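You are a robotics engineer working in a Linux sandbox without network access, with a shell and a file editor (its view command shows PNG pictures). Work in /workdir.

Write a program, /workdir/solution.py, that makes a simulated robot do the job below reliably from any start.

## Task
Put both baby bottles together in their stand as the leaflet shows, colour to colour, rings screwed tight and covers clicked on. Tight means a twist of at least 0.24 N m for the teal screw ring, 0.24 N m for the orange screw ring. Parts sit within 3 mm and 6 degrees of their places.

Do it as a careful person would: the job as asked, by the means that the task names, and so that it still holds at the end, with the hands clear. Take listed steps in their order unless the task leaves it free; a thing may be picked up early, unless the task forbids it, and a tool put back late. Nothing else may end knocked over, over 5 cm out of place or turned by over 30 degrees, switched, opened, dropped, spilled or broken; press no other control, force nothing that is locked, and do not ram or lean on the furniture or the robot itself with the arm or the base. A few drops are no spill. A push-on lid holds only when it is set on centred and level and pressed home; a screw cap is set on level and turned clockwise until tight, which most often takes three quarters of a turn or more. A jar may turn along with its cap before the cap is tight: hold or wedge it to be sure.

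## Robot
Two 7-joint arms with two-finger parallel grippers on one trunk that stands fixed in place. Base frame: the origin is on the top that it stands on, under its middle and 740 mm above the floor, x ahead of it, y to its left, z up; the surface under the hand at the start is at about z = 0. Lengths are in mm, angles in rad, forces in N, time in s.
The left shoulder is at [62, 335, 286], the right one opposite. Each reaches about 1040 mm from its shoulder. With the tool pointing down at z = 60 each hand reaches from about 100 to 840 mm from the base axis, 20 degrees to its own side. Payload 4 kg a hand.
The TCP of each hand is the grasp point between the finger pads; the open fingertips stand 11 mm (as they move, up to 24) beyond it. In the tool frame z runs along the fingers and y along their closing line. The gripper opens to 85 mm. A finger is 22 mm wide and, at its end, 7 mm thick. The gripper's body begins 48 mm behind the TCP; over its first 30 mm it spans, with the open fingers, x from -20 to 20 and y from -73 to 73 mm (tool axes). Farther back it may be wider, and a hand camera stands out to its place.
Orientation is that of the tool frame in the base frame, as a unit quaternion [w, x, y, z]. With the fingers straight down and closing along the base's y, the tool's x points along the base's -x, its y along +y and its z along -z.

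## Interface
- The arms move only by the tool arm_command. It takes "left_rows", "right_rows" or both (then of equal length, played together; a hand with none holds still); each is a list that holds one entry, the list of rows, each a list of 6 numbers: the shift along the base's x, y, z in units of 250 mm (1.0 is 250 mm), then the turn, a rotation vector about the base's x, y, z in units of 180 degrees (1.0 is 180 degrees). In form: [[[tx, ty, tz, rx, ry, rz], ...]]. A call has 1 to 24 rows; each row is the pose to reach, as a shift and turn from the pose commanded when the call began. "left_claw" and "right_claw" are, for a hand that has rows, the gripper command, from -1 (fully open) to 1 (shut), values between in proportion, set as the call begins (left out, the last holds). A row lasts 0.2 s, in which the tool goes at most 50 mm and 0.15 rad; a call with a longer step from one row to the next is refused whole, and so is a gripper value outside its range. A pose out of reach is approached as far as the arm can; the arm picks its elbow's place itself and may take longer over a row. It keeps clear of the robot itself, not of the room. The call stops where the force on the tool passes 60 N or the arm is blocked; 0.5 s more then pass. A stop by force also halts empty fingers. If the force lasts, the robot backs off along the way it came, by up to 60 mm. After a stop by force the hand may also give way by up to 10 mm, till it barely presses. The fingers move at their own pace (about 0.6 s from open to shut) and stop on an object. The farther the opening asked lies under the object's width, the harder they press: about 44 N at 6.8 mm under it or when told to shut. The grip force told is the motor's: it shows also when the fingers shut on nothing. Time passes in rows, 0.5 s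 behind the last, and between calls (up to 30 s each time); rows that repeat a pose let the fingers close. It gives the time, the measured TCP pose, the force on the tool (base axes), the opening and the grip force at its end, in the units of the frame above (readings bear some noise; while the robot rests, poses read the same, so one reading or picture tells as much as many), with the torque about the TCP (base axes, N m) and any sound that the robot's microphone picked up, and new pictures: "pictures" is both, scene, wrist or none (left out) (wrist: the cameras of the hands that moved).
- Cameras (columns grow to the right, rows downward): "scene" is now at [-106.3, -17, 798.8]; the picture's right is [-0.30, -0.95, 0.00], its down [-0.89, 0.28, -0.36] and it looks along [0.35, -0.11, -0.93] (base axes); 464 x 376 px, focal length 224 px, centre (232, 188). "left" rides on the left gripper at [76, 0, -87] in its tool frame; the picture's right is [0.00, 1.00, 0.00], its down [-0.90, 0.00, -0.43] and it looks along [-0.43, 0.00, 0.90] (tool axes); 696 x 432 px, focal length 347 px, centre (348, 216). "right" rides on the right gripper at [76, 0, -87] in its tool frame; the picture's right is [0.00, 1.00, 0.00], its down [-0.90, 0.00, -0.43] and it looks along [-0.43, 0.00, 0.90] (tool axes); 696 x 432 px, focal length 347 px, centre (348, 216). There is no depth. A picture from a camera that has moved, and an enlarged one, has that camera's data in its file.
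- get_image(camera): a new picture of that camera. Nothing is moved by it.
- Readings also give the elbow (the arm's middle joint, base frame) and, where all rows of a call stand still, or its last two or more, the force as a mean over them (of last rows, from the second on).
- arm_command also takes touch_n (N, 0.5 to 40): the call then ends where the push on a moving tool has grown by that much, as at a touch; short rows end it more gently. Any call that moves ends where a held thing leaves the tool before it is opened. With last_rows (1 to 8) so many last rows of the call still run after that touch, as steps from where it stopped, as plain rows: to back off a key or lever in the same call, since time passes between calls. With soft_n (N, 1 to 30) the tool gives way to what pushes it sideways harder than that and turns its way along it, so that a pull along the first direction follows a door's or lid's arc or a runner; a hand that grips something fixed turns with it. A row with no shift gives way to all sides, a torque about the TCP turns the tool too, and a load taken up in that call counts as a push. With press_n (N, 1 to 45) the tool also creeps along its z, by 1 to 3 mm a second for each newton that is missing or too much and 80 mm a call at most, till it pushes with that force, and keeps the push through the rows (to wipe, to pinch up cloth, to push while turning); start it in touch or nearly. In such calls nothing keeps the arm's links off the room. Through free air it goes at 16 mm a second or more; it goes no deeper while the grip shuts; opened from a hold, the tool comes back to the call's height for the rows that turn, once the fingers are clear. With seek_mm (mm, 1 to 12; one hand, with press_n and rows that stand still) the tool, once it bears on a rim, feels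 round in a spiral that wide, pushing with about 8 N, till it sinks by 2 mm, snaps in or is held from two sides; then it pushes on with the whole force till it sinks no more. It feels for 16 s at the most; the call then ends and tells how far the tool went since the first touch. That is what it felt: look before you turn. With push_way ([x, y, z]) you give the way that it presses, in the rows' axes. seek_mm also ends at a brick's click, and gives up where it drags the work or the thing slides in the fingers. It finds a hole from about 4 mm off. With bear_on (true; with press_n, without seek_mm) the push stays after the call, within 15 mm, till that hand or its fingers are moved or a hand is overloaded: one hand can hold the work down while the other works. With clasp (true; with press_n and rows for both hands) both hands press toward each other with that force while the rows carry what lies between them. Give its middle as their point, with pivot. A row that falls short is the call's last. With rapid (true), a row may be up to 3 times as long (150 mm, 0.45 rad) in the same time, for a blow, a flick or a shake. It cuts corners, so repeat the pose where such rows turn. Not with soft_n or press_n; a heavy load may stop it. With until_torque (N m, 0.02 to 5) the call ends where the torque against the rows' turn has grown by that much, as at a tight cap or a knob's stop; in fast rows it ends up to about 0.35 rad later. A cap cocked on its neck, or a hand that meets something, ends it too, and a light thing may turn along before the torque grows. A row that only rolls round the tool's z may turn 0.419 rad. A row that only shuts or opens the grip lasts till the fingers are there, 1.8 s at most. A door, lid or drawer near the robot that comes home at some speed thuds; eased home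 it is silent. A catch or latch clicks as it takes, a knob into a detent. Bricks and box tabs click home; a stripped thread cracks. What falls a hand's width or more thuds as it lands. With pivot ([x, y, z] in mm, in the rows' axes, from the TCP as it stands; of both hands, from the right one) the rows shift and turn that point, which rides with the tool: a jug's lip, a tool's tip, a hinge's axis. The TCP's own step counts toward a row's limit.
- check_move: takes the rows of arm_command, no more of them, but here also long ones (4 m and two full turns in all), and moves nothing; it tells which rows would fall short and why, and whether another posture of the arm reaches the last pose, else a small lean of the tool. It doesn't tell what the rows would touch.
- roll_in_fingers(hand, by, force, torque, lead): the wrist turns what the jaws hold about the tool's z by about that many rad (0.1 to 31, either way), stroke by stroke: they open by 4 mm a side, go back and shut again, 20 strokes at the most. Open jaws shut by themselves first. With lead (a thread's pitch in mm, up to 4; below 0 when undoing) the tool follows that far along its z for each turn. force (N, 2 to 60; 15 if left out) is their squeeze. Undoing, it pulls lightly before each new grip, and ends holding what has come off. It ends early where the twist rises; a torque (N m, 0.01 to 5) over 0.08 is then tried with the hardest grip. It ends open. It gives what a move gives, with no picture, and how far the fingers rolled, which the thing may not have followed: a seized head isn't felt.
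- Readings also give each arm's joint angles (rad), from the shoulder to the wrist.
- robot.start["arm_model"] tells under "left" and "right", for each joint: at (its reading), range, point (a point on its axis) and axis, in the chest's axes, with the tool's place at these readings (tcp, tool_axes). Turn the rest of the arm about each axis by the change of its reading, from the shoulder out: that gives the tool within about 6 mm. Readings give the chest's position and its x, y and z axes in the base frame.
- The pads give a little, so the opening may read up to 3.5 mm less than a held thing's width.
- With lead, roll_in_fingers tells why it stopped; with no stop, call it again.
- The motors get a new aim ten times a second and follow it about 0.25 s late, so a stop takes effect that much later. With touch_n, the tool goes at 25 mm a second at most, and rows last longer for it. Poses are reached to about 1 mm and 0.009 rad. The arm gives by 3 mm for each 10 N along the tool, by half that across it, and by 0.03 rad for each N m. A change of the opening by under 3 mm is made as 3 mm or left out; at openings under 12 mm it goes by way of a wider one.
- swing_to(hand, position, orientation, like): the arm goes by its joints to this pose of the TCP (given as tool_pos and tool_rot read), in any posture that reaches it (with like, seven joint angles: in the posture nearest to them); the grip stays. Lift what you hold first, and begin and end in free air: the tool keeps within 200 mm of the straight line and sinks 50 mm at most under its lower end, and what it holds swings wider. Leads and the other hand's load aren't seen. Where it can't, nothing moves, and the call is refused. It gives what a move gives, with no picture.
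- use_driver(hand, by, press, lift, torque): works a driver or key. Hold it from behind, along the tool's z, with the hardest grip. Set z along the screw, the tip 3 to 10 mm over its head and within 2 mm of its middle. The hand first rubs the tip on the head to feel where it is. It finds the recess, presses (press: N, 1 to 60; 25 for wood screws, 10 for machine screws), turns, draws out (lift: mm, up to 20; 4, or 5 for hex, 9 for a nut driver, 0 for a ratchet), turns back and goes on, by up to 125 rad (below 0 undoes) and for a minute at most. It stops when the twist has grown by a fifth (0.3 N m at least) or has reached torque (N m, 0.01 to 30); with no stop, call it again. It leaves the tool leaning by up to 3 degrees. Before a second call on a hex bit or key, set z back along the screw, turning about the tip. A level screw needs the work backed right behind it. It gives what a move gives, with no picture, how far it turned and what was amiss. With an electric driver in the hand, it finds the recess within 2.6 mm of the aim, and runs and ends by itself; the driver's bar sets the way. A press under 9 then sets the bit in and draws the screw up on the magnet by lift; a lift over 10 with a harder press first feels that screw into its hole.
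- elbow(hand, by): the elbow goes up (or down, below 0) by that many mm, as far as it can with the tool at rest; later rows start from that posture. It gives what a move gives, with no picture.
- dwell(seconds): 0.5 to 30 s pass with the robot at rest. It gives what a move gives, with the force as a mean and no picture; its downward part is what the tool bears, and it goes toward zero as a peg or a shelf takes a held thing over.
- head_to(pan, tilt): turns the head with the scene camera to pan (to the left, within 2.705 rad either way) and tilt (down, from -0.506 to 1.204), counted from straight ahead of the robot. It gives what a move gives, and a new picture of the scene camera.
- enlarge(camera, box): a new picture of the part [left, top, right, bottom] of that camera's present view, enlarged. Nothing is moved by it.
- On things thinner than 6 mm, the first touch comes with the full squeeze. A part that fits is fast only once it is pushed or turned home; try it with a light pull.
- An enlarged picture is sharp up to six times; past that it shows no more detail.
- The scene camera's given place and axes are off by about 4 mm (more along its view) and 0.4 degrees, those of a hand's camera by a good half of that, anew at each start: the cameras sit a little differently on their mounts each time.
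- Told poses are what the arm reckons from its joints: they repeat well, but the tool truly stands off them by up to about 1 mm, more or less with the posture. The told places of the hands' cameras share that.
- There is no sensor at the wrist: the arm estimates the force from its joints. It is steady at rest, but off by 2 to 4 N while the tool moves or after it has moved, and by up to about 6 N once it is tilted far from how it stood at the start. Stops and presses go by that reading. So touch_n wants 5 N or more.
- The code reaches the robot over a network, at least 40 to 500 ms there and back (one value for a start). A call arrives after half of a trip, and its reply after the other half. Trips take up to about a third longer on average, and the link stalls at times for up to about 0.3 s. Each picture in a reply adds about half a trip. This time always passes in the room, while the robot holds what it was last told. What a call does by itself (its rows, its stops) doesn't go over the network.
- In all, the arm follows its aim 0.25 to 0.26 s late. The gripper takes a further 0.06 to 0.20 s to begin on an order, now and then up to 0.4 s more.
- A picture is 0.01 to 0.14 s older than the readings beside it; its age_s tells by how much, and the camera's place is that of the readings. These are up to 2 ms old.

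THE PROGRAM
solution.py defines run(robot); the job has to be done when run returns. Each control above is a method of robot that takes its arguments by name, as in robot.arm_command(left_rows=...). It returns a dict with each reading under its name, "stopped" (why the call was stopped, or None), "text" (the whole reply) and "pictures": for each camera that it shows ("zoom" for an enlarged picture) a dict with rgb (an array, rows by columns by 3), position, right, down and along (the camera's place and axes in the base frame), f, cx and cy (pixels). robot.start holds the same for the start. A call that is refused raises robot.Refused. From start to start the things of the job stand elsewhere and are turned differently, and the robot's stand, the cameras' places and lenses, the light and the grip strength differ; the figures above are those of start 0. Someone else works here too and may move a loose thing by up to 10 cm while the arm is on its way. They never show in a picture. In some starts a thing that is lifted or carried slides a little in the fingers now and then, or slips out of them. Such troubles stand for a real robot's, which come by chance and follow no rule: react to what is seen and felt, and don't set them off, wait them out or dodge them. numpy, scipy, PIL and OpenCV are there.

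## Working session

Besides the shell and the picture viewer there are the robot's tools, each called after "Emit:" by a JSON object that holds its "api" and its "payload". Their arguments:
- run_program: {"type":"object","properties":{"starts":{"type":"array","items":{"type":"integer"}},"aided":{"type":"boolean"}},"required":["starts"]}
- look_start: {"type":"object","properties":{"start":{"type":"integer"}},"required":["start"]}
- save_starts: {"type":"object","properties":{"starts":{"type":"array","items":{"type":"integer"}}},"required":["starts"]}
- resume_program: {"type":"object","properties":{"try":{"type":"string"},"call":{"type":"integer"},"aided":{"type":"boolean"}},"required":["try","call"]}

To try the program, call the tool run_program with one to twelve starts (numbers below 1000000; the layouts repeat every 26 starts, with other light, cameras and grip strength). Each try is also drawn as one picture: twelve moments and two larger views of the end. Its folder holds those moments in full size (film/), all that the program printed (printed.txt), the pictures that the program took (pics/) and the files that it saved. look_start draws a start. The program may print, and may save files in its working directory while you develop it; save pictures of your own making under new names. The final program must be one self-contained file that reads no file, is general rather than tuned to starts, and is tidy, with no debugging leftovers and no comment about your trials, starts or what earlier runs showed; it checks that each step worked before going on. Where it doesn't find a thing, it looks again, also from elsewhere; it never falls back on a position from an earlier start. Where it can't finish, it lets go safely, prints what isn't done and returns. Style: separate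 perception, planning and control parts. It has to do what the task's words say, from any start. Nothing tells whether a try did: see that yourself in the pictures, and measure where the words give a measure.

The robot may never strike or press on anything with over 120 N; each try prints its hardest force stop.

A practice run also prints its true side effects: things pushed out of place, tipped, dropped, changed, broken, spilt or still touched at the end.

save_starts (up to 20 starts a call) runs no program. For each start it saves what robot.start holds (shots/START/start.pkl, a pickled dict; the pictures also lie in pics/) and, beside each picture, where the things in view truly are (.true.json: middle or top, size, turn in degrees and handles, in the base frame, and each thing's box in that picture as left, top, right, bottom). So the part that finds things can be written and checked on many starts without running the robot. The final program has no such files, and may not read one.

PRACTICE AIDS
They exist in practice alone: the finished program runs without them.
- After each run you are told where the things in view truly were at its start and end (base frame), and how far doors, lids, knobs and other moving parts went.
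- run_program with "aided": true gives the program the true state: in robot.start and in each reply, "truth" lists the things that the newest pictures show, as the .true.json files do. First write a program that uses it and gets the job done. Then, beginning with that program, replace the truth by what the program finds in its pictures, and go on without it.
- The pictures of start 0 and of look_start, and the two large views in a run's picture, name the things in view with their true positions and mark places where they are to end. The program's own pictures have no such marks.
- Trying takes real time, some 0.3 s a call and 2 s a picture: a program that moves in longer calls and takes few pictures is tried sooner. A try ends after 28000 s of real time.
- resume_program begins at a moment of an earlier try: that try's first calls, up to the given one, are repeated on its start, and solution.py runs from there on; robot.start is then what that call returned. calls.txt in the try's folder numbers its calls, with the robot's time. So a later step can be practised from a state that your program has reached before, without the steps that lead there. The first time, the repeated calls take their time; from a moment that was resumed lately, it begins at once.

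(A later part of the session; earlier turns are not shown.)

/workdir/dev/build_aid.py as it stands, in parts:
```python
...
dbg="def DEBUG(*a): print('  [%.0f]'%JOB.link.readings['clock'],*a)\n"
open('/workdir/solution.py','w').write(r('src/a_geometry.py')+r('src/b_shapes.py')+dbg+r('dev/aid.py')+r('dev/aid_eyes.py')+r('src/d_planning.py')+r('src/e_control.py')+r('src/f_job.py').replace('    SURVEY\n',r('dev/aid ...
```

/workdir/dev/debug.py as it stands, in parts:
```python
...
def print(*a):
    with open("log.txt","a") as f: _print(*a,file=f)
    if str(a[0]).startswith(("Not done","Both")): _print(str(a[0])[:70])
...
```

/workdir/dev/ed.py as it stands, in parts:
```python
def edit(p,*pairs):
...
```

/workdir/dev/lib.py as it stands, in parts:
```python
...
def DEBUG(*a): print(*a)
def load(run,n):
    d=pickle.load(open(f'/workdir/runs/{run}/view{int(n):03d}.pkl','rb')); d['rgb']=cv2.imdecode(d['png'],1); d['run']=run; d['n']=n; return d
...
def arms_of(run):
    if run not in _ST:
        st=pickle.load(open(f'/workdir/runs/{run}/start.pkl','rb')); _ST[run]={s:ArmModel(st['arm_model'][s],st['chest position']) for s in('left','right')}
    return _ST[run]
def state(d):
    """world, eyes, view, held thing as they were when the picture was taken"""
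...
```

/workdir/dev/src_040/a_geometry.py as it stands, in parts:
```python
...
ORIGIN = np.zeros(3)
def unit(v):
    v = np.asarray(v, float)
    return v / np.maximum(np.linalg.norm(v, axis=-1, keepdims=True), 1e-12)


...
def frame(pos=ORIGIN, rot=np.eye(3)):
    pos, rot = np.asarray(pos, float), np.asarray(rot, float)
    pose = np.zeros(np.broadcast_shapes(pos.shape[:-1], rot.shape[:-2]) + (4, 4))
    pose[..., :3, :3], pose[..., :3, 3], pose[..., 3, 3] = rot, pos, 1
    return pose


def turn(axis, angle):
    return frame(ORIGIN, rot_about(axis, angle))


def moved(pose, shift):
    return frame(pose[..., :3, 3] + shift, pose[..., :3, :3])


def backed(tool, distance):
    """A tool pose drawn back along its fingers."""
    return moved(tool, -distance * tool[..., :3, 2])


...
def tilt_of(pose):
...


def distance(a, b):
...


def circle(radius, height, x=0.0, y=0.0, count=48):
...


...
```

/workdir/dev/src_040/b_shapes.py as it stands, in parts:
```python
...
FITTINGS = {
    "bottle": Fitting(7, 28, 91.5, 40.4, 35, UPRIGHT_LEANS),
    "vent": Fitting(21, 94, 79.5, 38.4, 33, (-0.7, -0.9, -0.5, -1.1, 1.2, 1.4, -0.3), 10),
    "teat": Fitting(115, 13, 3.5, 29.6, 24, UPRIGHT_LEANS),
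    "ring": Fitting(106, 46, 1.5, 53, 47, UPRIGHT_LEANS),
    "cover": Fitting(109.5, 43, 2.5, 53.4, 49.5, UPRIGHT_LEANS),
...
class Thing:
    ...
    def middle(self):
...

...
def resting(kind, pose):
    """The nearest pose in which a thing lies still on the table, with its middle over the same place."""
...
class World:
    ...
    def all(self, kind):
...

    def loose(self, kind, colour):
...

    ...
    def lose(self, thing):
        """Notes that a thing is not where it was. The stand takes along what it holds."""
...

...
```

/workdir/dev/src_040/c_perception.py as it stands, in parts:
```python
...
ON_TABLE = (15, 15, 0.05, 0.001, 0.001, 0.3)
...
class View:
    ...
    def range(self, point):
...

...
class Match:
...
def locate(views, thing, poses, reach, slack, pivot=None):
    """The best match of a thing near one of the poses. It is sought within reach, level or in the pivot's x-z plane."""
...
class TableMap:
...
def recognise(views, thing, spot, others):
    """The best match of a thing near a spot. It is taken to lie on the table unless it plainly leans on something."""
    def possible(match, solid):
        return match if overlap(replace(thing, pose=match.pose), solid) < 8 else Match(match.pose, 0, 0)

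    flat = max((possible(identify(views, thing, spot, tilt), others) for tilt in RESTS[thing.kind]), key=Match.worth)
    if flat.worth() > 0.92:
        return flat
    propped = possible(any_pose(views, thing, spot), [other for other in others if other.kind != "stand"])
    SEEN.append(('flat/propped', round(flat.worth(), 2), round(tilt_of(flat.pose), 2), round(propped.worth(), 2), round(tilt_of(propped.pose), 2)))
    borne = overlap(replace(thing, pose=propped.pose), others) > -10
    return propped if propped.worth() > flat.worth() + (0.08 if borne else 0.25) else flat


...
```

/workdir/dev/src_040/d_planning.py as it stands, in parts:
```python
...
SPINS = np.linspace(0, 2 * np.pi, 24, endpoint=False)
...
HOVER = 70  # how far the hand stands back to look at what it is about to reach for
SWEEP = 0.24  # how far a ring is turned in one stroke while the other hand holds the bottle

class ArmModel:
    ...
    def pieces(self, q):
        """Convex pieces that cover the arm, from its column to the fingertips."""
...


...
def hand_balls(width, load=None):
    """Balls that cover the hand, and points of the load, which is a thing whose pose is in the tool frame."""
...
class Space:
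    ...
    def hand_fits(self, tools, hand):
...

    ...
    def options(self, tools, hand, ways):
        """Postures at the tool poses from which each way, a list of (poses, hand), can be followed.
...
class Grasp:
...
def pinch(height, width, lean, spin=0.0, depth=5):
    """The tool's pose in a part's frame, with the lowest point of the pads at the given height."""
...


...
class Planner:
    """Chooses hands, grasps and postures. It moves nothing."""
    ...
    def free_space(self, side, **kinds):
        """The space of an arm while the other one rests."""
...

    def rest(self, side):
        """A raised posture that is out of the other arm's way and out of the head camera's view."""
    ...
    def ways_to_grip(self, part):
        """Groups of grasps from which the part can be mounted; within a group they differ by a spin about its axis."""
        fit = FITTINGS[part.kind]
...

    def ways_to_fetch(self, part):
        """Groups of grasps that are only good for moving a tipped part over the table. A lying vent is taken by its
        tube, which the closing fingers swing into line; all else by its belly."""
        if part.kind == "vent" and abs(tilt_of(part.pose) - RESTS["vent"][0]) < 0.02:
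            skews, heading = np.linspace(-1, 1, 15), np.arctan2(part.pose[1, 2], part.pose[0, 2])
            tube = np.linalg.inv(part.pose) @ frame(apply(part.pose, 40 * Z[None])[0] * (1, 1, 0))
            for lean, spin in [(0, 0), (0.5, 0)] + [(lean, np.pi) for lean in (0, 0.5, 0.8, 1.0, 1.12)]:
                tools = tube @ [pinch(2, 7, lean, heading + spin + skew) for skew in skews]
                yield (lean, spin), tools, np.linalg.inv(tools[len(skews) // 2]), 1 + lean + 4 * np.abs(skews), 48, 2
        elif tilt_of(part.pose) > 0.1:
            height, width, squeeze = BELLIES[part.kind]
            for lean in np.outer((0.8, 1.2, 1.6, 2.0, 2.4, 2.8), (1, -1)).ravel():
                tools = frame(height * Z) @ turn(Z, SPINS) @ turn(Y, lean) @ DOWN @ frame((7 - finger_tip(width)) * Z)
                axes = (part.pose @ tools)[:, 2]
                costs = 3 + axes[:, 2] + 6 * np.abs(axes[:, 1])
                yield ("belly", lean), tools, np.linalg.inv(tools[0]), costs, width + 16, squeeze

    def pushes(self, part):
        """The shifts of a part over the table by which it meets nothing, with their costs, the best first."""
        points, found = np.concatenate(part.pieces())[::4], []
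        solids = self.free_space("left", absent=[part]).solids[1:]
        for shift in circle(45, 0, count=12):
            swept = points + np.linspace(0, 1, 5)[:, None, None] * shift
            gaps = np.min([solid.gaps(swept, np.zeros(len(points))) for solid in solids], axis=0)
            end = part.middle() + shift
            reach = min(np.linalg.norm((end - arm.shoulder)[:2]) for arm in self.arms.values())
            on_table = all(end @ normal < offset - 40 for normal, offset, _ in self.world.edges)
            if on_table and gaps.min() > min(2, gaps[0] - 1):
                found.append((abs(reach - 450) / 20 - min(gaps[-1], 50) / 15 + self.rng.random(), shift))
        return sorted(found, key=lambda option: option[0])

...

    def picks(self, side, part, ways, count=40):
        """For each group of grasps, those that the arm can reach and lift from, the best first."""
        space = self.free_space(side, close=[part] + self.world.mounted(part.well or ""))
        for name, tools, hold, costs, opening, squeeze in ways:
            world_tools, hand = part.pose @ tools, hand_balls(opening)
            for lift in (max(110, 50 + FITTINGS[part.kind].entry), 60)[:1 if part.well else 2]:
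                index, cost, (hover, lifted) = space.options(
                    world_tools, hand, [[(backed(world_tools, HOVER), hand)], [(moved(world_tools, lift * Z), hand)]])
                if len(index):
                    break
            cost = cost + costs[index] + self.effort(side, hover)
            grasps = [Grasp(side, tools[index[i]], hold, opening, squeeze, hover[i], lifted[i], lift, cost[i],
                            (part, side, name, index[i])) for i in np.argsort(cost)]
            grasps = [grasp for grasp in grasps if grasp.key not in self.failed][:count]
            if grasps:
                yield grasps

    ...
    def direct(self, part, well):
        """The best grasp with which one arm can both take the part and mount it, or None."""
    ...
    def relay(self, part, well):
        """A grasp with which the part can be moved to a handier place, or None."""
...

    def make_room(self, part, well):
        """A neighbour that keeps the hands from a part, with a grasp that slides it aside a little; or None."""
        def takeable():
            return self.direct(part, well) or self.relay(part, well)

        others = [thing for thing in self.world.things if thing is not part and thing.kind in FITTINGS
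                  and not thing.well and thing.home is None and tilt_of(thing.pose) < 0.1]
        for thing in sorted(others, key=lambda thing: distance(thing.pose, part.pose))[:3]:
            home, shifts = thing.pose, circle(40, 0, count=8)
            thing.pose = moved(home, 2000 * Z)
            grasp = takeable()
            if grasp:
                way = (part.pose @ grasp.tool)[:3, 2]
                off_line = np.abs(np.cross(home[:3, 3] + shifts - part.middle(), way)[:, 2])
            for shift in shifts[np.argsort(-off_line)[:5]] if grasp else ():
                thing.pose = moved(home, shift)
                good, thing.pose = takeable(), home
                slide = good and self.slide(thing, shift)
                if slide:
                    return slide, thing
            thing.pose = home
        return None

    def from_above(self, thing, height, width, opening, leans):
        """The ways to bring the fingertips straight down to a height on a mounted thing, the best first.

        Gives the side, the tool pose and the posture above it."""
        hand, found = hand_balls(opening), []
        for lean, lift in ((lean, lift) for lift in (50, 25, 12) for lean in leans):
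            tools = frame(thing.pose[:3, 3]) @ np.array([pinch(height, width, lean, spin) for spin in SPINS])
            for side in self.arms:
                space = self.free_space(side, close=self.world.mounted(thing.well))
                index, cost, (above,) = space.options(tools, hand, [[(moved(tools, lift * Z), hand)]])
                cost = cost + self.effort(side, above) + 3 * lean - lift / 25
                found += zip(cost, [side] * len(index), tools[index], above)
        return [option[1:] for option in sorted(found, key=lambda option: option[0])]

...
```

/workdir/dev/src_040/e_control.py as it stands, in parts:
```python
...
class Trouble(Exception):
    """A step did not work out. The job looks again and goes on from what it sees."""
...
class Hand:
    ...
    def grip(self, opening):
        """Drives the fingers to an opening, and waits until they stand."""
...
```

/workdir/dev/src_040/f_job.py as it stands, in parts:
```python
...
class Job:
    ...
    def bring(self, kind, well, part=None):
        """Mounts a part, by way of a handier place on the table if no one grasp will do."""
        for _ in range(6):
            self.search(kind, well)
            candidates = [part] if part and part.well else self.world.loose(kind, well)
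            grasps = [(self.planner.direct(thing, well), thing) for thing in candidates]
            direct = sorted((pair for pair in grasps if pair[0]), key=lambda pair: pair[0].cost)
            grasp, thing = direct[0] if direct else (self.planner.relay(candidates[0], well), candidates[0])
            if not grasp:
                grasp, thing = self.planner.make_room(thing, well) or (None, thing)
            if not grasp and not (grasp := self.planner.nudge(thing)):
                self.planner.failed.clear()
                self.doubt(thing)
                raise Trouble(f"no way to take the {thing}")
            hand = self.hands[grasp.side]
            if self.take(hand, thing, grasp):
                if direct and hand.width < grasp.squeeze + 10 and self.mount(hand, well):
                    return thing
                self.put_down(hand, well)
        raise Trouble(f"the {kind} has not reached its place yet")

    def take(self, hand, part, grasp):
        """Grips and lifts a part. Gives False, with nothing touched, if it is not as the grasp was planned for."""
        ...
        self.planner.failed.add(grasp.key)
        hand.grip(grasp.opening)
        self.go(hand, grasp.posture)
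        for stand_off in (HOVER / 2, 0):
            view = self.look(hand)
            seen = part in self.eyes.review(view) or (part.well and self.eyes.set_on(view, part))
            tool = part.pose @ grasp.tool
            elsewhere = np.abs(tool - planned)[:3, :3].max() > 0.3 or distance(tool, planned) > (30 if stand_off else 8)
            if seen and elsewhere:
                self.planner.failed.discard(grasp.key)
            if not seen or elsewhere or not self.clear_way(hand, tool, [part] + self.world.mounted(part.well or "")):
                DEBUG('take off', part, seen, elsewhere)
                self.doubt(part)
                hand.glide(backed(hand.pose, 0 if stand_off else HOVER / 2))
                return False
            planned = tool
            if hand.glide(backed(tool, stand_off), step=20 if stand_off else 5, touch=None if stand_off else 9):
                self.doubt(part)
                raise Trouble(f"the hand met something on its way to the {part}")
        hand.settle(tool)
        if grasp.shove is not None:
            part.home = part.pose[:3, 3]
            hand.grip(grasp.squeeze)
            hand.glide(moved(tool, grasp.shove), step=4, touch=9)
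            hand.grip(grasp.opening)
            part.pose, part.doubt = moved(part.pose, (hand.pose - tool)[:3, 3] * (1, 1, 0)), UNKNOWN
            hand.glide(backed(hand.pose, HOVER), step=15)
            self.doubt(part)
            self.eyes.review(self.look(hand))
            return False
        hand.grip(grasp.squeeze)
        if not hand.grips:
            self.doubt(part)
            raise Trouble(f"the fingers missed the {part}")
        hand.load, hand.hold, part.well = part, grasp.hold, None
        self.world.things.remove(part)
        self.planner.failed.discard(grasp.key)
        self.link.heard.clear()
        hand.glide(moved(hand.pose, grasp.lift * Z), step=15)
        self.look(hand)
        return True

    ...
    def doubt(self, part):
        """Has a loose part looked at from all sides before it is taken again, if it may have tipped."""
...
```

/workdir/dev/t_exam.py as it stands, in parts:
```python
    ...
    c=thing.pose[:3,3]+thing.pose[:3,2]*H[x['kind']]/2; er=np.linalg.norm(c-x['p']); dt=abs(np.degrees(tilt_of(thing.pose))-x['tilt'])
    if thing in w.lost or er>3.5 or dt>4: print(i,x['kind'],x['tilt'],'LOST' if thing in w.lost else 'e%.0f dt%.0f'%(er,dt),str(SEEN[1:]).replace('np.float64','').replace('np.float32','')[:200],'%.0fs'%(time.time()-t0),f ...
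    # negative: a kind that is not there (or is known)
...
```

```bash
cd /workdir/dev; export OMP_NUM_THREADS=1; grep -v "cand " ../runs/039_start247/log.txt | sed 's/np.float64//g' | grep -A46 "INJECT drop.*cover" | sed -E 's/\| (teat|holder|vent),[0-9.,]+ //g' | cut -c1-330 | head -64
```

```text
INJECT drop orange cover at [207.  65. 139.] tilt 0.3 [849]
     v85 take:l@846 | held orange cover,False,0.91,0.91,0.72,0.7,0.2
852 s: the orange cover slipped out of the left hand
     v86 look_at:l@859 | seated? orange cover,0,0
     v87 look_at:r@870 | seated? orange cover,0,0
     v88 look_at:l@884 | seated? orange cover,0,0 | [0.88 0.31 0.31 0.3 ] | flat/propped,0.81,1.6,0.94,3.06 | examine orange cover,array[187.,-12., 42.],0.81,0.77,1.6
     v89 take:l@897 | orange cover,0.73,1.0,3.3
     v90 take:l@899 | orange cover,0.74,1.0,1.0
     v91 take:l@909 | held orange cover,False,0.62,0.85,0.75,0.6,9.0
     v92 mount:l@917 | held orange cover,False,0.58,0.79,0.74,1.6,10.1 | teal cover,teal,0.95,0.51,0.8
     v93 lower:l@920 | held orange cover,False,0.7,0.81,0.49,0.6,10.0 | teal cover,teal,0.9,0.53,0.7 | orange ring,orange,1.0,0.25,2.4
  [932] lower orange cover [ 0.6  0.4 -1.2] [-2.4 -0.6 -0.8] 50.5 3.8
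     v94 lower:l@926 | held orange cover,True,0.22,0.58,0.56,1.4,15.7 | teal cover,teal,0.88,0.56,0.5 | orange ring,orange,0.25,0.38,1.3
     v95 mount:l@935 | set orange cover,0.22,0.82,[-4.3,-2.3,-0.0] | other,0.5,[-6.3,-5.3,-5.9],0.07
937 s: the orange cover does not sit right
  [945] take off orange cover False False
     v96 take:l@945 | stand,0.86,0.38,1.4 | set orange cover,0.16,0.51,[1.1,0.3,-0.0] | other,0.45,[4.9,12.8,-5.9],0.08
     v97 take:l@950 | stand,0.86,0.34,0.6 | set orange cover,0.13,0.52,[-1.2,-0.1,-0.0] | other,0.47,[6.5,10.7,-7.5],0.08
     v98 take:l@952 | stand,0.87,0.33,0.8 | set orange cover,0.24,0.64,[-3.1,1.1,-0.0] | other,0.57,[5.9,-0.9,-1.6],0.08
     v99 take:l@966 | held orange cover,False,0.3,0.41,0.81,1.8,7.9
966 s: the orange cover has slipped in or out of the left hand
     v100 put_down:l@969 | held orange cover,False,0.31,0.45,0.97,1.8,14.7
969 s: the orange cover has slipped in or out of the left hand
     v101 put_down:l@973 | held orange cover,False,0.32,0.42,0.95,1.9,5.9
973 s: the orange cover has slipped in or out of the left hand
     v102 put_down:l@977 | held orange cover,True,0.28,0.4,0.92,1.5,5.8
977 s: the orange cover has slipped in or out of the left hand
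     v103 look_at:l@984 | seated? orange cover,0,0
     v104 look_at:l@988 | seated? orange cover,0,0
     v105 look_at:r@1000 | stand,0.59,0.45,1.1 | seated? orange cover,0.23,0.59 | [0.89 0.45 0.42 0.41] | flat/propped,0.33,1.6,0.84,0.06 | examine orange cover,array[390.,  8.,114.],0.84,1.0,0.06
     v106 take:l@1018 | orange cover,0.85,1.0,0.5
     v107 take:l@1020 | orange cover,0.83,1.0,0.6
     v108 take:l@1028 | held orange cover,True,0.62,0.83,0.71,2.5,4.0
     v109 mount:l@1032 | held orange cover,False,0.92,0.93,0.7,0.5,0.2 | stand,0.94,0.36,1.2 | teal cover,teal,0.95,0.46,1.1 | orange ring,orange,0.01,0.63,0.2 | stand,0.94,0.36,1.5 | seated? orange ring,0.01,0.63
1032 s: the stand or the top of its orange bottle is not where it was
     v110 put_down:l@1035 | held orange cover,False,0.88,0.88,0.71,0.5,0.6 | seated? orange ring,0,0
1037 s: stopped in row 4 (left hand): the force on the tool passed its limit at 64 N (the readings are from after the stop); the commanded pose is now the measured one
     v111 put_down:l@1042 | held orange cover,False,0.28,0.44,0.7,0.7,9.2
1042 s: the orange cover has slipped in or out of the left hand
     v112 put_down:l@1046 | held orange cover,False,0.53,0.61,0.83,1.3,5.7 | seated? orange ring,0,0
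1047 s: stopped in row 4 (left hand): the force on the tool passed its limit at 74 N (the readings are from after the stop); the commanded pose is now the measured one
     v113 look_at:l@1055 | stand,0.93,0.39,0.5 | seated? orange ring,0.02,0.63
     v114 look_at:r@1063 | stand,0.68,0.37,1.4 | seated? orange ring,0.13,0.59
     v115 look_at:l@1074 | stand,0.96,0.34,3.3 | seated? orange ring,0.03,0.51 | []
     v116 holder,1.0,1.0,5.8 | stand,0.81,0.26,8.4 | seated? orange ring,0.07,0.56
     v117 look_at:l@1086 | seated? orange ring,0,0
     v118 look_at:r@1096 | stand,0.61,0.45,0.8 | seated? orange ring,0.2,0.52
```

```bash
cd /workdir/dev; export OMP_NUM_THREADS=1; cat > e1.py <<'E'
from ed import edit
edit('src/d_planning.py',(("    def pushes(self, part):","    def picks(self, side, part, ways, count=40):"),'''    def grippable(self, part):
        ways = list(self.ways_to_grip(part)) + list(self.ways_to_fetch(part))
        return any(group for side in self.arms for group in self.picks(side, part, ways))

    def pushes(self, part):
        """The shifts of a part over the table by which it meets nothing, the best first."""
        points, found = np.concatenate(part.pieces())[::4], []
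        solids = self.free_space("left", absent=[part]).solids[1:]
        for shift in np.r_[circle(45, 0, count=18), circle(90, 0, count=18)]:
            swept = points + np.linspace(0, 1, 9)[:, None, None] * shift
            gaps = np.min([solid.gaps(swept, np.zeros(len(points))) for solid in solids], axis=0)
            end = part.middle() + shift
            reach = min(np.linalg.norm((end - arm.shoulder)[:2]) for arm in self.arms.values())
            on_table = all(end @ normal < offset - 40 for normal, offset, _ in self.world.edges)
            if on_table and gaps.min() > min(2, gaps[0] - 1):
                cost = (abs(reach - 450) + np.linalg.norm(shift)) / 20 - min(gaps[-1], 50) / 30 + self.rng.random()
                found.append((cost, shift))
        return [shift for _, shift in sorted(found, key=lambda option: option[0])]

    def poke(self, part, shift):
        """The best way to push a part by a shift with the shut fingers, which bear on its bulk; or None."""
        height, way, hand = max(3, part.middle()[2] - 10), unit(shift), hand_balls(0)
        points = np.concatenate(part.pieces()) - part.middle() * (1, 1, 0)
        ahead = (np.abs(points @ np.cross(way, Z)) < 15) & (points[:, 2] > height + 3)
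        start = part.middle() * (1, 1, 0) + ((points[ahead] @ way).min(initial=-10) - 18) * way
        spins, leans = (grid.ravel() for grid in np.meshgrid(SPINS, (0, 0.5, 0.9, 1.1)))
        tools = frame(start) @ np.array([pinch(height, 0, lean, spin) for spin, lean in zip(spins, leans)])
        stroke, found = shift + 10 * way, []
        for side in self.arms:
            key = (part, side, tuple(shift), tuple(part.middle() // 30))
            space = self.free_space(side)
            fits = np.all([space.hand_fits(backed(tools, back), hand) for back in (0, 20, 45)], axis=0)
            index, cost, (hover, _) = self.free_space(side, absent=[part]).options(
                tools, hand, [[(backed(tools, HOVER), hand)], [(moved(tools, stroke), hand)]])
            found += [Grasp(side, np.linalg.inv(part.pose) @ tools[i], None, 0, 0, q, cost=c + leans[i], key=key,
                            shove=stroke) for i, c, q in zip(index, cost, hover) if fits[i] and key not in self.failed]
        return min(found, key=lambda grasp: grasp.cost, default=None)

    def nudge(self, part):
        """For a part that no grasp reaches: a push to where one does, or else toward a handier place; or None."""
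        pose, pokes = part.pose, []
        for shift in self.pushes(part):
            if len(pokes) < 10 and (grasp := self.poke(part, shift)):
                pokes.append(grasp)
                part.pose = moved(pose, shift)
                good, part.pose = self.grippable(part), pose
                DEBUG('nudge', grasp.side, shift.round(), good)
                if good:
                    return grasp
        return pokes[0] if pokes else None

    def picks(self, side, part, ways, count=40):'''))
E
cat ed.py; PYTHONPATH=. python e1.py; grep -n "def picks" ../src/d_planning.py; cat > t_far5.py <<'E'
from lib import *
run='039_start242'
for n in (60,67):
    d=load(run,n); w,e,v,h=state(d); A=arms_of(run)
    Q=dict(d['Q']); P=Planner(A,w,lambda k:Q[k])
    for s in Q: Q[s]=P.rest(s)
    part=w.loose('vent','orange')[0]; t0=time.time()
    g=P.nudge(part); print(n,g and (g.side,g.shove,(part.pose@g.tool)[:3,2:].T),time.time()-t0)
    pose=part.pose
    for shift in P.pushes(part):
        g=P.poke(part,shift)
        if g:
            part.pose=moved(pose,shift); print('   ',g.side,shift.round(),round(g.cost,1),P.grippable(part)); part.pose=pose
E
python t_far5.py
```

```text
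def edit(p,*pairs):
    p='/workdir/'+p; s=open(p).read()
    for a,b in pairs:
        if isinstance(a,tuple):
            i=s.index(a[0]); j=s.index(a[1],i) if a[1] else len(s); s=s[:i]+b+s[j:]
        else:
            assert s.count(a)==1,(p,a,s.count(a)); s=s.replace(a,b)
    open(p,'w').write(s)
486:    def picks(self, side, part, ways, count=40):    def picks(self, side, part, ways, count=40):Traceback (most recent call last):
  File "/workdir/dev/t_far5.py", line 1, in <module>
    from lib import *
  File "/workdir/dev/lib.py", line 3, in <module>
    for f in sorted(glob.glob('/workdir/src/[abcd]_*.py')): exec(compile(open(f).read(),f,'exec'))
                                                                 ~~~~~~~^^^^^^^^^^^^^^^^^^^^^^^^^
  File "/workdir/src/d_planning.py", line 486
    def picks(self, side, part, ways, count=40):    def picks(self, side, part, ways, count=40):
                                                    ^^^
SyntaxError: invalid syntax
```

```bash
cd /workdir/dev; export OMP_NUM_THREADS=1; sed -i '486s/.*/    def picks(self, side, part, ways, count=40):/' ../src/d_planning.py; python t_far5.py
```

```text
nudge left [ 8. 44.  0.] False
nudge left [-23. -39.   0.] False
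nudge left [ -8. -44.   0.] False
nudge left [  8. -44.   0.] False
nudge left [ 23. -39.   0.] False
nudge left [-16. -89.   0.] False
nudge left [ 34. -29.   0.] False
nudge left [16. 89.  0.] False
nudge left [ 42. -15.   0.] False
nudge left [ 45. -78.   0.] False
60 ('left', array([ 9.55, 54.16,  0.  ]), array([[  0.68,  -0.39,  -0.62],
       [958.25,  26.87,  30.73]])) 9.834454536437988
    left [ 8. 44.  0.] 2.7 False
    left [ -8. -44.   0.] 2.7 False
    left [-23. -39.   0.] 3.3 False
    left [  8. -44.   0.] 2.5 False
    left [-16. -89.   0.] 4.3 False
    left [ 23. -39.   0.] 2.3 False
    left [ 42. -15.   0.] 3.2 False
    left [16. 89.  0.] 2.7 False
    left [ 34. -29.   0.] 2.5 False
    left [ 45. -78.   0.] 4.3 False
67 None 4.632385730743408
```

```bash
cd /workdir/dev; export OMP_NUM_THREADS=1; cat > e1.py <<'E'
from ed import edit
edit('src/d_planning.py',(("        ahead = (np.abs(points @ np.cross(way, Z)) < 15)","        tools = frame(start)"),'''        ahead = points[np.abs(points @ np.cross(way, Z)) < 15]
        first = (ahead @ way).min(initial=-10)
        if (ahead[ahead[:, 2] > height + 5] @ way).min(initial=0) > first + 12:
            return None
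        start = part.middle() * (1, 1, 0) + (first - 18) * way
        spins, leans = (grid.ravel() for grid in np.meshgrid(SPINS, (0, 0.5, 0.75, 0.9, 1.1)))
'''),
("skews, heading = np.linspace(-1, 1, 15)","skews, heading = np.linspace(-1.2, 1.2, 25)"),
("for lean in (0, 0.5, 0.8, 1.0, 1.12)]","for lean in (0, 0.5, 0.8, 0.9, 1.0, 1.12)]"))
E
PYTHONPATH=. python e1.py; python t_far5.py; python t_far3.py 039_start242 67 | tail -n +2
```

```text
nudge left [ 8. 44.  0.] False
nudge left [-23. -39.   0.] False
nudge left [ -8. -44.   0.] False
nudge left [  8. -44.   0.] False
nudge left [ 23. -39.   0.] False
nudge left [-16. -89.   0.] False
nudge left [ 34. -29.   0.] False
nudge left [16. 89.  0.] False
nudge left [ 42. -15.   0.] False
nudge left [ 45. -78.   0.] False
60 ('left', array([ 9.55, 54.16,  0.  ]), array([[  0.68,  -0.39,  -0.62],
       [958.25,  26.87,  30.73]])) 8.67838430404663
    left [ 8. 44.  0.] 2.7 False
    left [ -8. -44.   0.] 2.7 False
    left [-23. -39.   0.] 3.3 False
    left [  8. -44.   0.] 2.5 False
    left [-16. -89.   0.] 4.3 False
    left [ 23. -39.   0.] 2.3 False
    left [ 42. -15.   0.] 3.2 False
    left [16. 89.  0.] 2.7 False
    left [ 34. -29.   0.] 2.5 False
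    left [ 45. -78.   0.] 4.3 False
67 None 4.612575531005859
direct None 0.3649435043334961
left []
right [((0.8, 3.141592653589793), 14, 144), ((0.9, 3.141592653589793), 6, 144)]
relay ('right', ((0.9, 3.141592653589793), np.int64(0)), np.float64(9.3), 144) 3.0878148078918457
room (('left', (0.6, np.int64(9)), np.float64(2.1), 110), array([-28.28,  28.28,   0.5 ]), Thing(kind='holder', pose=array([[  1.  ,  -0.07,   0.  , 859.74],
       [  0.07,   1.  ,   0.  ,  24.85],
       [ -0.  ,  -0.  ,   1.  ,  -0.  ],
       [  0.  ,   0.  ,   0.  ,   1.  ]]), colour=None, well=None, done=False, home=None, doubt=array([[900.,   0.],
       [  0., 900.]]))) 7.665822267532349
no holder: direct None
left []
right [((0.8, 3.141592653589793), 14, 144), ((0.9, 3.141592653589793), 6, 144)]
```

```bash
cd /workdir/dev; export OMP_NUM_THREADS=1; cat > e1.py <<'E'
from ed import edit
edit('src/d_planning.py',
("SWEEP = 0.24 ","HANDY = 380 * X  # a place on the table that both hands reach well\nSWEEP = 0.24 "),
("            reach = min(np.linalg.norm((end - arm.shoulder)[:2]) for arm in self.arms.values())\n            on_table","            on_table"),
("                cost = (abs(reach - 450) + np.linalg.norm(shift)) / 20 - min(gaps[-1], 50) / 30 + self.rng.random()\n",
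 "                cost = np.linalg.norm(end - HANDY) + np.linalg.norm(shift) / 2 - min(gaps[-1], 30) + 5 * self.rng.random()\n"),
('''    def make_room(self, part, well):
        """A neighbour that keeps the hands from a part, with a grasp that slides it aside a little; or None."""
        def takeable():
            return self.direct(part, well) or self.relay(part, well)

''','''    def free_up(self, part, well):
        """For a part that cannot be taken as it lies: a shove, with the thing that it moves; or None."""
        found = self.make_room(part, lambda: self.direct(part, well) or self.relay(part, well))
        if not found and (nudge := self.nudge(part)):
            return nudge, part
        return found or self.make_room(part, lambda: self.nudge(part))

    def make_room(self, part, plan):
        """A grasp that slides a neighbour aside a little so that a plan for the part comes about, with that
        neighbour; or None."""
'''),
("            grasp = takeable()\n","            grasp = plan()\n"),
("good, thing.pose = takeable(), home","good, thing.pose = plan(), home"))
edit('src/f_job.py',
('''                grasp, thing = self.planner.make_room(thing, well) or (None, thing)
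            if not grasp and not (grasp := self.planner.nudge(thing)):
''','''                grasp, thing = self.planner.free_up(thing, well) or (None, thing)
            if not grasp:
'''),
("            if seen and elsewhere:\n","            if seen and elsewhere and not self.world.upset:\n"),
('''        if not hand.grips:
            self.doubt(part)
            raise Trouble(f"the fingers missed the {part}")
''','''        if part.well and hand.width > grasp.squeeze + 10:
            hand.grip(85)
            self.world.lose(part)
            raise Trouble(f"the fingers closed on more than the {part}")
        if not hand.grips:
            self.doubt(part)
            raise Trouble(f"the fingers missed the {part}")
'''))
E
PYTHONPATH=. python e1.py; cat > t_far6.py <<'E'
from lib import *
import builtins
DEBUG=lambda *a:None
run='039_start242'
for seed in range(int(sys.argv[1]),int(sys.argv[2])):
    rng=np.random.default_rng(seed)
    d=load(run,60); w,e,v,h=state(d); A=arms_of(run)
    Q=dict(d['Q']); P=Planner(A,w,lambda k:Q[k]); P.rng=np.random.default_rng(seed)
    for s in Q: Q[s]=P.rest(s)
    part=w.loose('vent','orange')[0]; t0=time.time(); out=[]
    part.pose=moved(part.pose,np.r_[rng.normal(0,3,2),0])
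    for k in range(7):
        if P.direct(part,'orange'): out.append('DIRECT'); break
        if g:=P.relay(part,'orange'): out.append(('RELAY',g.side,g.key[2],round(-1.2+0.1*g.key[3],1))); break
        r=P.free_up(part,'orange')
        if not r: out.append('none'); P.failed.clear(); continue
        g,t=r; P.failed.add(g.key); out.append((str(t),g.side,g.shove[:2].round().tolist()))
        if t is part:
            m=part.middle(); sh=g.shove*(1-rng.uniform(0,15)/np.linalg.norm(g.shove))+np.r_[rng.normal(0,7,2),0]
            part.pose=frame(m+sh)@turn(Z,rng.normal(0,0.2))@frame(-m)@part.pose
        else: t.home=t.pose[:3,3]; t.pose=moved(t.pose,g.shove*(1,1,0))
    print(seed,out,round(time.time()-t0),flush=True)
E
python t_far6.py 0 4 > o1.txt & python t_far6.py 4 8; wait; cat o1.txt
```

```text
nudge left [-23. -39.   0.] False
nudge left [ -8. -44.   0.] False
nudge left [-16. -89.   0.] False
nudge left [  8. -44.   0.] False
nudge left [ 8. 44.  0.] False
nudge left [ 23. -39.   0.] False
nudge left [ 34. -29.   0.] False
nudge left [ 16. -89.   0.] False
nudge left [ 42. -15.   0.] False
nudge left [45.  0.  0.] False
nudge left [-23. -39.   0.] False
nudge left [-45. -78.   0.] False
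nudge left [ -8. -44.   0.] False
nudge left [  8. -44.   0.] False
nudge left [ 8. 44.  0.] False
nudge left [-16. -89.   0.] False
nudge left [23. 39.  0.] False
nudge left [ 23. -39.   0.] False
nudge left [34. 29.  0.] False
nudge left [ 34. -29.   0.] False
nudge left [-23. -39.   0.] False
nudge left [ -8. -44.   0.] False
nudge left [ 8. 44.  0.] False
nudge left [  8. -44.   0.] False
nudge left [23. 39.  0.] False
nudge left [ 23. -39.   0.] False
nudge left [ 34. -29.   0.] False
nudge left [34. 29.  0.] False
nudge left [ 42. -15.   0.] False
nudge left [ 16. -89.   0.] False
nudge left [-23. -39.   0.] False
nudge left [ -8. -44.   0.] False
nudge left [ 8. 44.  0.] False
nudge left [  8. -44.   0.] False
nudge left [ 23. -39.   0.] False
nudge left [23. 39.  0.] False
nudge left [34. 29.  0.] False
nudge left [ 34. -29.   0.] False
nudge left [ 42. -15.   0.] False
nudge left [ 16. -89.   0.] False
nudge right [-34.  29.   0.] False
nudge right [ -8. -44.   0.] False
nudge right [ 8. 44.  0.] False
nudge right [  8. -44.   0.] False
nudge right [23. 39.  0.] False
nudge right [-16. -89.   0.] False
nudge right [34. 29.  0.] False
nudge right [42. 15.  0.] False
nudge right [45.  0.  0.] False
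nudge right [ 16. -89.   0.] False
nudge right [42. 15.  0.] False
nudge right [-8. 44.  0.] True
nudge left [-34. -29.   0.] True
4 [('vent', 'left', [-28.0, -48.0]), ('holder', 'left', [-28.0, -28.0]), ('vent', 'left', [-28.0, -48.0]), ('vent', 'right', [-42.0, 35.0]), ('vent', 'right', [52.0, 19.0]), ('vent', 'right', [-10.0, 54.0]), ('vent', 'left', [-42.0, -35.0])] 97
nudge left [-23. -39.   0.] False
nudge left [ -8. -44.   0.] False
nudge left [  8. -44.   0.] False
nudge left [ 8. 44.  0.] False
nudge left [ 23. -39.   0.] False
nudge left [ 34. -29.   0.] False
nudge left [ 16. -89.   0.] False
nudge left [ 42. -15.   0.] False
nudge left [45.  0.  0.] False
nudge left [16. 89.  0.] False
nudge left [-69. -58.   0.] True
nudge left [-34. -29.   0.] False
nudge left [-23. -39.   0.] False
nudge left [ -8. -44.   0.] False
nudge left [-16. -89.   0.] False
nudge left [  8. -44.   0.] False
nudge left [ 8. 44.  0.] False
nudge left [ 23. -39.   0.] False
nudge left [23. 39.  0.] False
nudge left [ 34. -29.   0.] False
nudge left [ 16. -89.   0.] False
nudge left [-34. -29.   0.] False
nudge left [-23. -39.   0.] False
nudge left [ -8. -44.   0.] False
nudge left [  8. -44.   0.] False
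nudge left [ 8. 44.  0.] False
nudge left [-16. -89.   0.] False
nudge left [23. 39.  0.] False
nudge left [ 23. -39.   0.] False
nudge left [ 34. -29.   0.] False
nudge left [ 42. -15.   0.] False
5 [('vent', 'left', [-28.0, -48.0]), ('holder', 'left', [-28.0, -28.0]), ('vent', 'left', [-42.0, -35.0]), 'none', 'none', 'none', 'none'] 126
nudge left [-23. -39.   0.] False
nudge left [ -8. -44.   0.] False
nudge left [  8. -44.   0.] False
nudge left [ 8. 44.  0.] False
nudge left [ 23. -39.   0.] False
nudge left [ 34. -29.   0.] False
nudge left [ 42. -15.   0.] False
nudge left [45.  0.  0.] False
nudge left [16. 89.  0.] False
nudge left [ 45. -78.   0.] False
nudge left [ -8. -44.   0.] False
6 [('vent', 'left', [-28.0, -48.0]), ('vent', 'left', [-10.0, -54.0]), ('holder', 'left', [-28.0, -28.0]), 'DIRECT'] 24
nudge left [-23. -39.   0.] False
nudge left [ -8. -44.   0.] False
nudge left [  8. -44.   0.] False
nudge left [-16. -89.   0.] False
nudge left [ 8. 44.  0.] False
nudge left [ 23. -39.   0.] False
nudge left [ 34. -29.   0.] False
nudge left [ 42. -15.   0.] False
nudge left [16. 89.  0.] False
nudge left [ 45. -78.   0.] False
7 [('vent', 'left', [-28.0, -48.0]), ('RELAY', 'right', (0.9, 3.141592653589793), np.float64(-1.2))] 15
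nudge left [-23. -39.   0.] False
nudge left [ -8. -44.   0.] False
nudge left [-16. -89.   0.] False
nudge left [  8. -44.   0.] False
nudge left [ 8. 44.  0.] False
nudge left [ 23. -39.   0.] False
nudge left [ 34. -29.   0.] False
nudge left [ 42. -15.   0.] False
nudge left [16. 89.  0.] False
nudge left [ 45. -78.   0.] False
nudge left [-69. -58.   0.] True
nudge left [-34. -29.   0.] False
nudge left [-23. -39.   0.] False
nudge left [ -8. -44.   0.] False
nudge right [ 8. 44.  0.] False
nudge left [  8. -44.   0.] False
nudge left [-16. -89.   0.] False
nudge left [ 23. -39.   0.] False
nudge left [ 34. -29.   0.] False
nudge left [ 42. -15.   0.] False
nudge left [ 16. -89.   0.] False
nudge left [-34. -29.   0.] False
nudge left [-23. -39.   0.] False
nudge left [ -8. -44.   0.] False
nudge left [  8. -44.   0.] False
nudge right [ 8. 44.  0.] False
nudge left [-16. -89.   0.] False
nudge left [ 23. -39.   0.] False
nudge left [ 34. -29.   0.] False
nudge left [ 42. -15.   0.] False
nudge left [ 16. -89.   0.] False
0 [('vent', 'left', [-28.0, -48.0]), ('holder', 'left', [-28.0, -28.0]), ('vent', 'left', [-42.0, -35.0]), ('RELAY', 'right', (0.8, 3.141592653589793), np.float64(-1.2))] 48
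nudge left [-23. -39.   0.] False
nudge left [ -8. -44.   0.] False
nudge left [  8. -44.   0.] False
nudge left [ 8. 44.  0.] False
nudge left [ 23. -39.   0.] False
nudge left [ 34. -29.   0.] False
nudge left [ 42. -15.   0.] False
nudge left [16. 89.  0.] False
nudge left [ 45. -78.   0.] False
nudge left [-69. -58.   0.] True
nudge left [-23. -39.   0.] False
nudge left [ -8. -44.   0.] False
nudge left [  8. -44.   0.] False
nudge left [ 8. 44.  0.] False
nudge left [ 23. -39.   0.] False
nudge left [23. 39.  0.] False
nudge left [ 34. -29.   0.] False
nudge left [34. 29.  0.] False
nudge left [ 42. -15.   0.] False
nudge left [ 16. -89.   0.] False
nudge left [-23. -39.   0.] False
nudge left [ -8. -44.   0.] False
nudge left [  8. -44.   0.] False
nudge left [ 8. 44.  0.] False
nudge left [ 23. -39.   0.] False
nudge left [23. 39.  0.] False
nudge left [ 34. -29.   0.] False
nudge left [34. 29.  0.] False
nudge left [ 42. -15.   0.] False
nudge left [ 16. -89.   0.] False
1 [('vent', 'left', [-28.0, -48.0]), ('holder', 'left', [-28.0, -28.0]), ('vent', 'left', [-28.0, -48.0]), 'none', 'none', 'none', 'none'] 142
nudge left [-23. -39.   0.] False
nudge left [ -8. -44.   0.] False
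nudge left [-16. -89.   0.] False
nudge left [  8. -44.   0.] False
nudge left [ 8. 44.  0.] False
nudge left [ 23. -39.   0.] False
nudge left [ 34. -29.   0.] False
nudge left [ 42. -15.   0.] False
nudge left [16. 89.  0.] False
nudge left [ 45. -78.   0.] False
nudge left [-69. -58.   0.] True
nudge left [-23. -39.   0.] False
nudge left [-34. -29.   0.] False
nudge left [ -8. -44.   0.] False
nudge left [  8. -44.   0.] False
nudge left [ 8. 44.  0.] False
nudge left [ 23. -39.   0.] False
nudge left [23. 39.  0.] False
nudge left [ 34. -29.   0.] False
nudge left [ 16. -89.   0.] False
nudge left [42. 15.  0.] False
nudge left [-34. -29.   0.] False
nudge left [-23. -39.   0.] False
nudge left [ -8. -44.   0.] False
nudge left [  8. -44.   0.] False
nudge left [ 8. 44.  0.] False
nudge left [ 23. -39.   0.] False
nudge left [23. 39.  0.] False
nudge left [ 34. -29.   0.] False
nudge left [ 42. -15.   0.] False
nudge left [ 16. -89.   0.] False
nudge left [ 42. -15.   0.] False
nudge right [-34.  29.   0.] True
nudge left [-23. -39.   0.] True
2 [('vent', 'left', [-28.0, -48.0]), ('holder', 'left', [-28.0, -28.0]), ('vent', 'left', [-42.0, -35.0]), ('vent', 'left', [52.0, -19.0]), ('vent', 'right', [-42.0, 35.0]), ('vent', 'left', [-28.0, -48.0]), ('RELAY', 'right', (0.5, 3.141592653589793), np.float64(-1.0))] 63
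nudge left [-23. -39.   0.] False
nudge left [ -8. -44.   0.] False
nudge left [  8. -44.   0.] False
nudge left [ 8. 44.  0.] False
nudge left [ 23. -39.   0.] False
nudge left [23. 39.  0.] False
nudge left [ 34. -29.   0.] False
nudge left [16. 89.  0.] False
nudge left [ 45. -78.   0.] False
nudge left [-69. -58.   0.] True
nudge left [-34. -29.   0.] False
nudge left [-23. -39.   0.] False
nudge left [ -8. -44.   0.] False
nudge right [ 8. 44.  0.] False
nudge left [  8. -44.   0.] False
nudge left [ 23. -39.   0.] False
nudge left [23. 39.  0.] False
nudge left [ 34. -29.   0.] False
nudge left [ 16. -89.   0.] False
nudge left [ 42. -15.   0.] False
nudge left [-34. -29.   0.] False
nudge left [-23. -39.   0.] False
nudge left [ -8. -44.   0.] False
nudge left [  8. -44.   0.] False
nudge right [ 8. 44.  0.] False
nudge left [ 23. -39.   0.] False
nudge left [23. 39.  0.] False
nudge left [ 34. -29.   0.] False
nudge left [ 16. -89.   0.] False
nudge left [ 42. -15.   0.] False
nudge right [23. 39.  0.] True
3 [('vent', 'left', [-28.0, -48.0]), ('holder', 'left', [-28.0, -28.0]), ('vent', 'left', [-42.0, -35.0]), ('vent', 'right', [28.0, 48.0]), 'DIRECT'] 55
```

```bash
cd /workdir/dev; export OMP_NUM_THREADS=1
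cat > e1.py <<'E'
from ed import edit
edit('src/d_planning.py',
("np.r_[circle(45, 0, count=18), circle(90, 0, count=18)]","np.concatenate([circle(length, 0, count=18) for length in (45, 65, 90)])"),
("                cost = np.linalg.norm(end - HANDY) + np.linalg.norm(shift) / 2 - min(gaps[-1], 30) + 5 * self.rng.random()\n                found.append((cost, shift))\n",
 "                cost = np.linalg.norm(end - HANDY) + np.linalg.norm(shift) / 3 - min(gaps[-1], 30) / 2\n                found.append((cost + 5 * self.rng.random(), shift))\n"),
("                DEBUG('nudge', grasp.side, shift.round(), good)\n",""),
(("        others = [thing for thing in self.world.things if thing is not part and thing.kind in FITTINGS","    def from_above"),
'''        others = [thing for thing in self.world.things if thing is not part and thing.kind in FITTINGS
                  and not thing.well and tilt_of(thing.pose) < 0.1 and distance(thing.pose, part.pose) < 280]
        for thing in sorted(others, key=lambda thing: distance(thing.pose, part.pose))[:3]:
            pose, place = thing.pose, thing.pose[:3, 3]
            shifts = circle(40, 0, count=8) + (ORIGIN if thing.home is None else (thing.home - place) * (1, 1, 0))
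            thing.pose = moved(pose, 2000 * Z)
            grasp = plan()
            if grasp:
                way = (part.pose @ grasp.tool)[:3, 2]
                off_line = np.abs(np.cross(place + shifts - part.middle(), way)[:, 2])
            for shift in shifts[np.argsort(-off_line)[:5]] if grasp else ():
                thing.pose = moved(pose, shift)
                good, thing.pose = np.linalg.norm(shift) > 10 and plan(), pose
                slide = good and self.slide(thing, shift)
                if slide:
                    return slide, thing
            thing.pose = pose
        return None

'''))
edit('src/f_job.py',("            part.home = part.pose[:3, 3]\n","            part.home = part.pose[:3, 3] if part.home is None else part.home\n"),
("            hand = self.hands[grasp.side]\n            if self.take(","            hand = self.hands[grasp.side]\n            DEBUG('plan', thing, thing.middle().round(), thing.pose[:3, 2].round(2), grasp.side, grasp.key[2:], grasp.shove)\n            if self.take("))
edit('src/c_perception.py',
('''    SEEN.append(('flat/propped',''','''    settled = locate(views, thing, [resting(thing.kind, propped.pose)], 8, ON_TABLE)
    flat = max(flat, possible(settled, others), key=Match.worth)
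    SEEN.append(('flat/propped','''))
E
PYTHONPATH=. python e1.py; grep -n "def locate" -A14 ../src/c_perception.py; grep -n "def best_fit" -A8 ../src/c_perception.py; cat build.sh; cat t_rule.py; python t_far6.py 0 4 > o1.txt & python t_far6.py 4 8; wait; cat o1.txt
```

```text
259:def locate(views, thing, poses, reach, slack, pivot=None):
260-    """The best match of a thing near one of the poses. It is sought within reach, level or in the pivot's x-z plane."""
261-    pixel = views[0].range(Thing(thing.kind, poses[0]).middle()) / views[0].f
262-    poses = [pose for pose in poses if all(view.frames(Thing(thing.kind, pose)) for view in views)]
263-    while poses and reach > 2.2 * pixel:
264-        step = max(reach / 7.01, min(1.5 * pixel, reach / 2.01))
265-        shifts = plane_grid(ORIGIN, reach, step)
266-        shifts = shifts if pivot is None else shifts[..., [0, 2, 1]] @ pivot[:3, :3].T
267-        matches = [match for pose in poses for match in scan(views, replace(thing, pose=pose), shifts)]
268-        poses, reach = leaders(matches, 4), step
269-    return best_fit(views, thing, poses, slack, pivot)
270-
271-
272-def plane_grid(centre, half, step):
273-    ticks = step * np.arange(-(half // step), half // step + 1)
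248:def best_fit(views, thing, poses, slack, pivot=None):
249-    matches = [fit(views, replace(thing, pose=pose), slack, pivot) for pose in poses]
250-    return max(matches, key=Match.worth, default=Match(thing.pose, 0, 0))
251-
252-
253-def leaders(matches, count):
254-    """The poses of the best matches."""
255-    matches = sorted(matches, key=Match.worth, reverse=True)[:count]
256-    return [match.pose for match in matches if match.worth() >= 0.8 * matches[0].worth()]
cd /workdir; cat src/[a-f]_*.py dev/debug.py > solution.py; python -m pyflakes solution.py 2>/dev/null; python -c "import solution"
from t_hint import *
import lib
R=[]
def recognise(views, thing, spot, others):
    def possible(match, solid):
        return match if overlap(replace(thing, pose=match.pose), solid) < 8 else Match(match.pose, 0, 0)
    flat = max((possible(identify(views, thing, spot, tilt), others) for tilt in RESTS[thing.kind]), key=Match.worth)
    if flat.worth() > 0.92: R.append((flat,None,0)); return flat
    propped = possible(any_pose(views, thing, spot), [other for other in others if other.kind != "stand"])
    gap=overlap(replace(thing, pose=propped.pose), others); R.append((flat,propped,gap))
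    return propped if propped.worth() > flat.worth() + 0.08 else flat
lib.recognise=recognise
for i in list(range(len(C)))[int(sys.argv[1])::2]:
    x=C[i]; ds,w,e,views,thing=setup(x); w.lost=[thing]; SEEN.clear(); R.clear(); e.examine(views,thing,x['p'])
    def err(m):
        c=m.pose[:3,3]+m.pose[:3,2]*H[x['kind']]/2
        return 'w%.2f e%.0f dt%.0f low%.0f'%(m.worth(),np.linalg.norm(c-x['p']),abs(np.degrees(tilt_of(m.pose))-x['tilt']),lowest(x['kind'],m.pose))
    if thing in w.lost: print(i,x['kind'],x['tilt'],'LOST',[(err(f),p and err(p)) for f,p,g in R],flush=True)
    elif R[-1][1] and R[-1][1].worth()>R[-1][0].worth()+0.04: f,p,g=R[-1]; print(i,x['kind'],x['tilt'],'| flat',err(f),'| prop',err(p),'gap %.0f'%g,flush=True)
4 [('vent', 'left', [-38.0, -65.0]), ('RELAY', 'right', (0.8, 3.141592653589793), np.float64(-1.2))] 8
5 [('vent', 'left', [-38.0, -65.0]), ('RELAY', 'right', (0.8, 3.141592653589793), np.float64(-1.2))] 8
6 [('vent', 'left', [-38.0, -65.0]), ('holder', 'left', [-28.0, -28.0]), ('vent', 'left', [-42.0, -35.0]), ('holder', 'right', [-12.0, 28.0]), 'DIRECT'] 43
7 [('vent', 'left', [-38.0, -65.0]), ('RELAY', 'right', (0.8, 3.141592653589793), np.float64(-1.1))] 6
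0 [('vent', 'left', [-38.0, -65.0]), ('vent', 'right', [52.0, 19.0]), ('RELAY', 'right', (0.9, 3.141592653589793), np.float64(-1.2))] 24
1 [('vent', 'left', [-38.0, -65.0]), ('RELAY', 'right', (0.8, 3.141592653589793), np.float64(-1.2))] 8
2 [('vent', 'left', [-38.0, -65.0]), ('holder', 'left', [-28.0, -28.0]), 'DIRECT'] 9
3 [('vent', 'left', [-28.0, -48.0]), ('holder', 'left', [-28.0, -28.0]), ('vent', 'left', [-42.0, -35.0]), ('holder', 'left', [57.0, 57.0]), 'DIRECT'] 52
```

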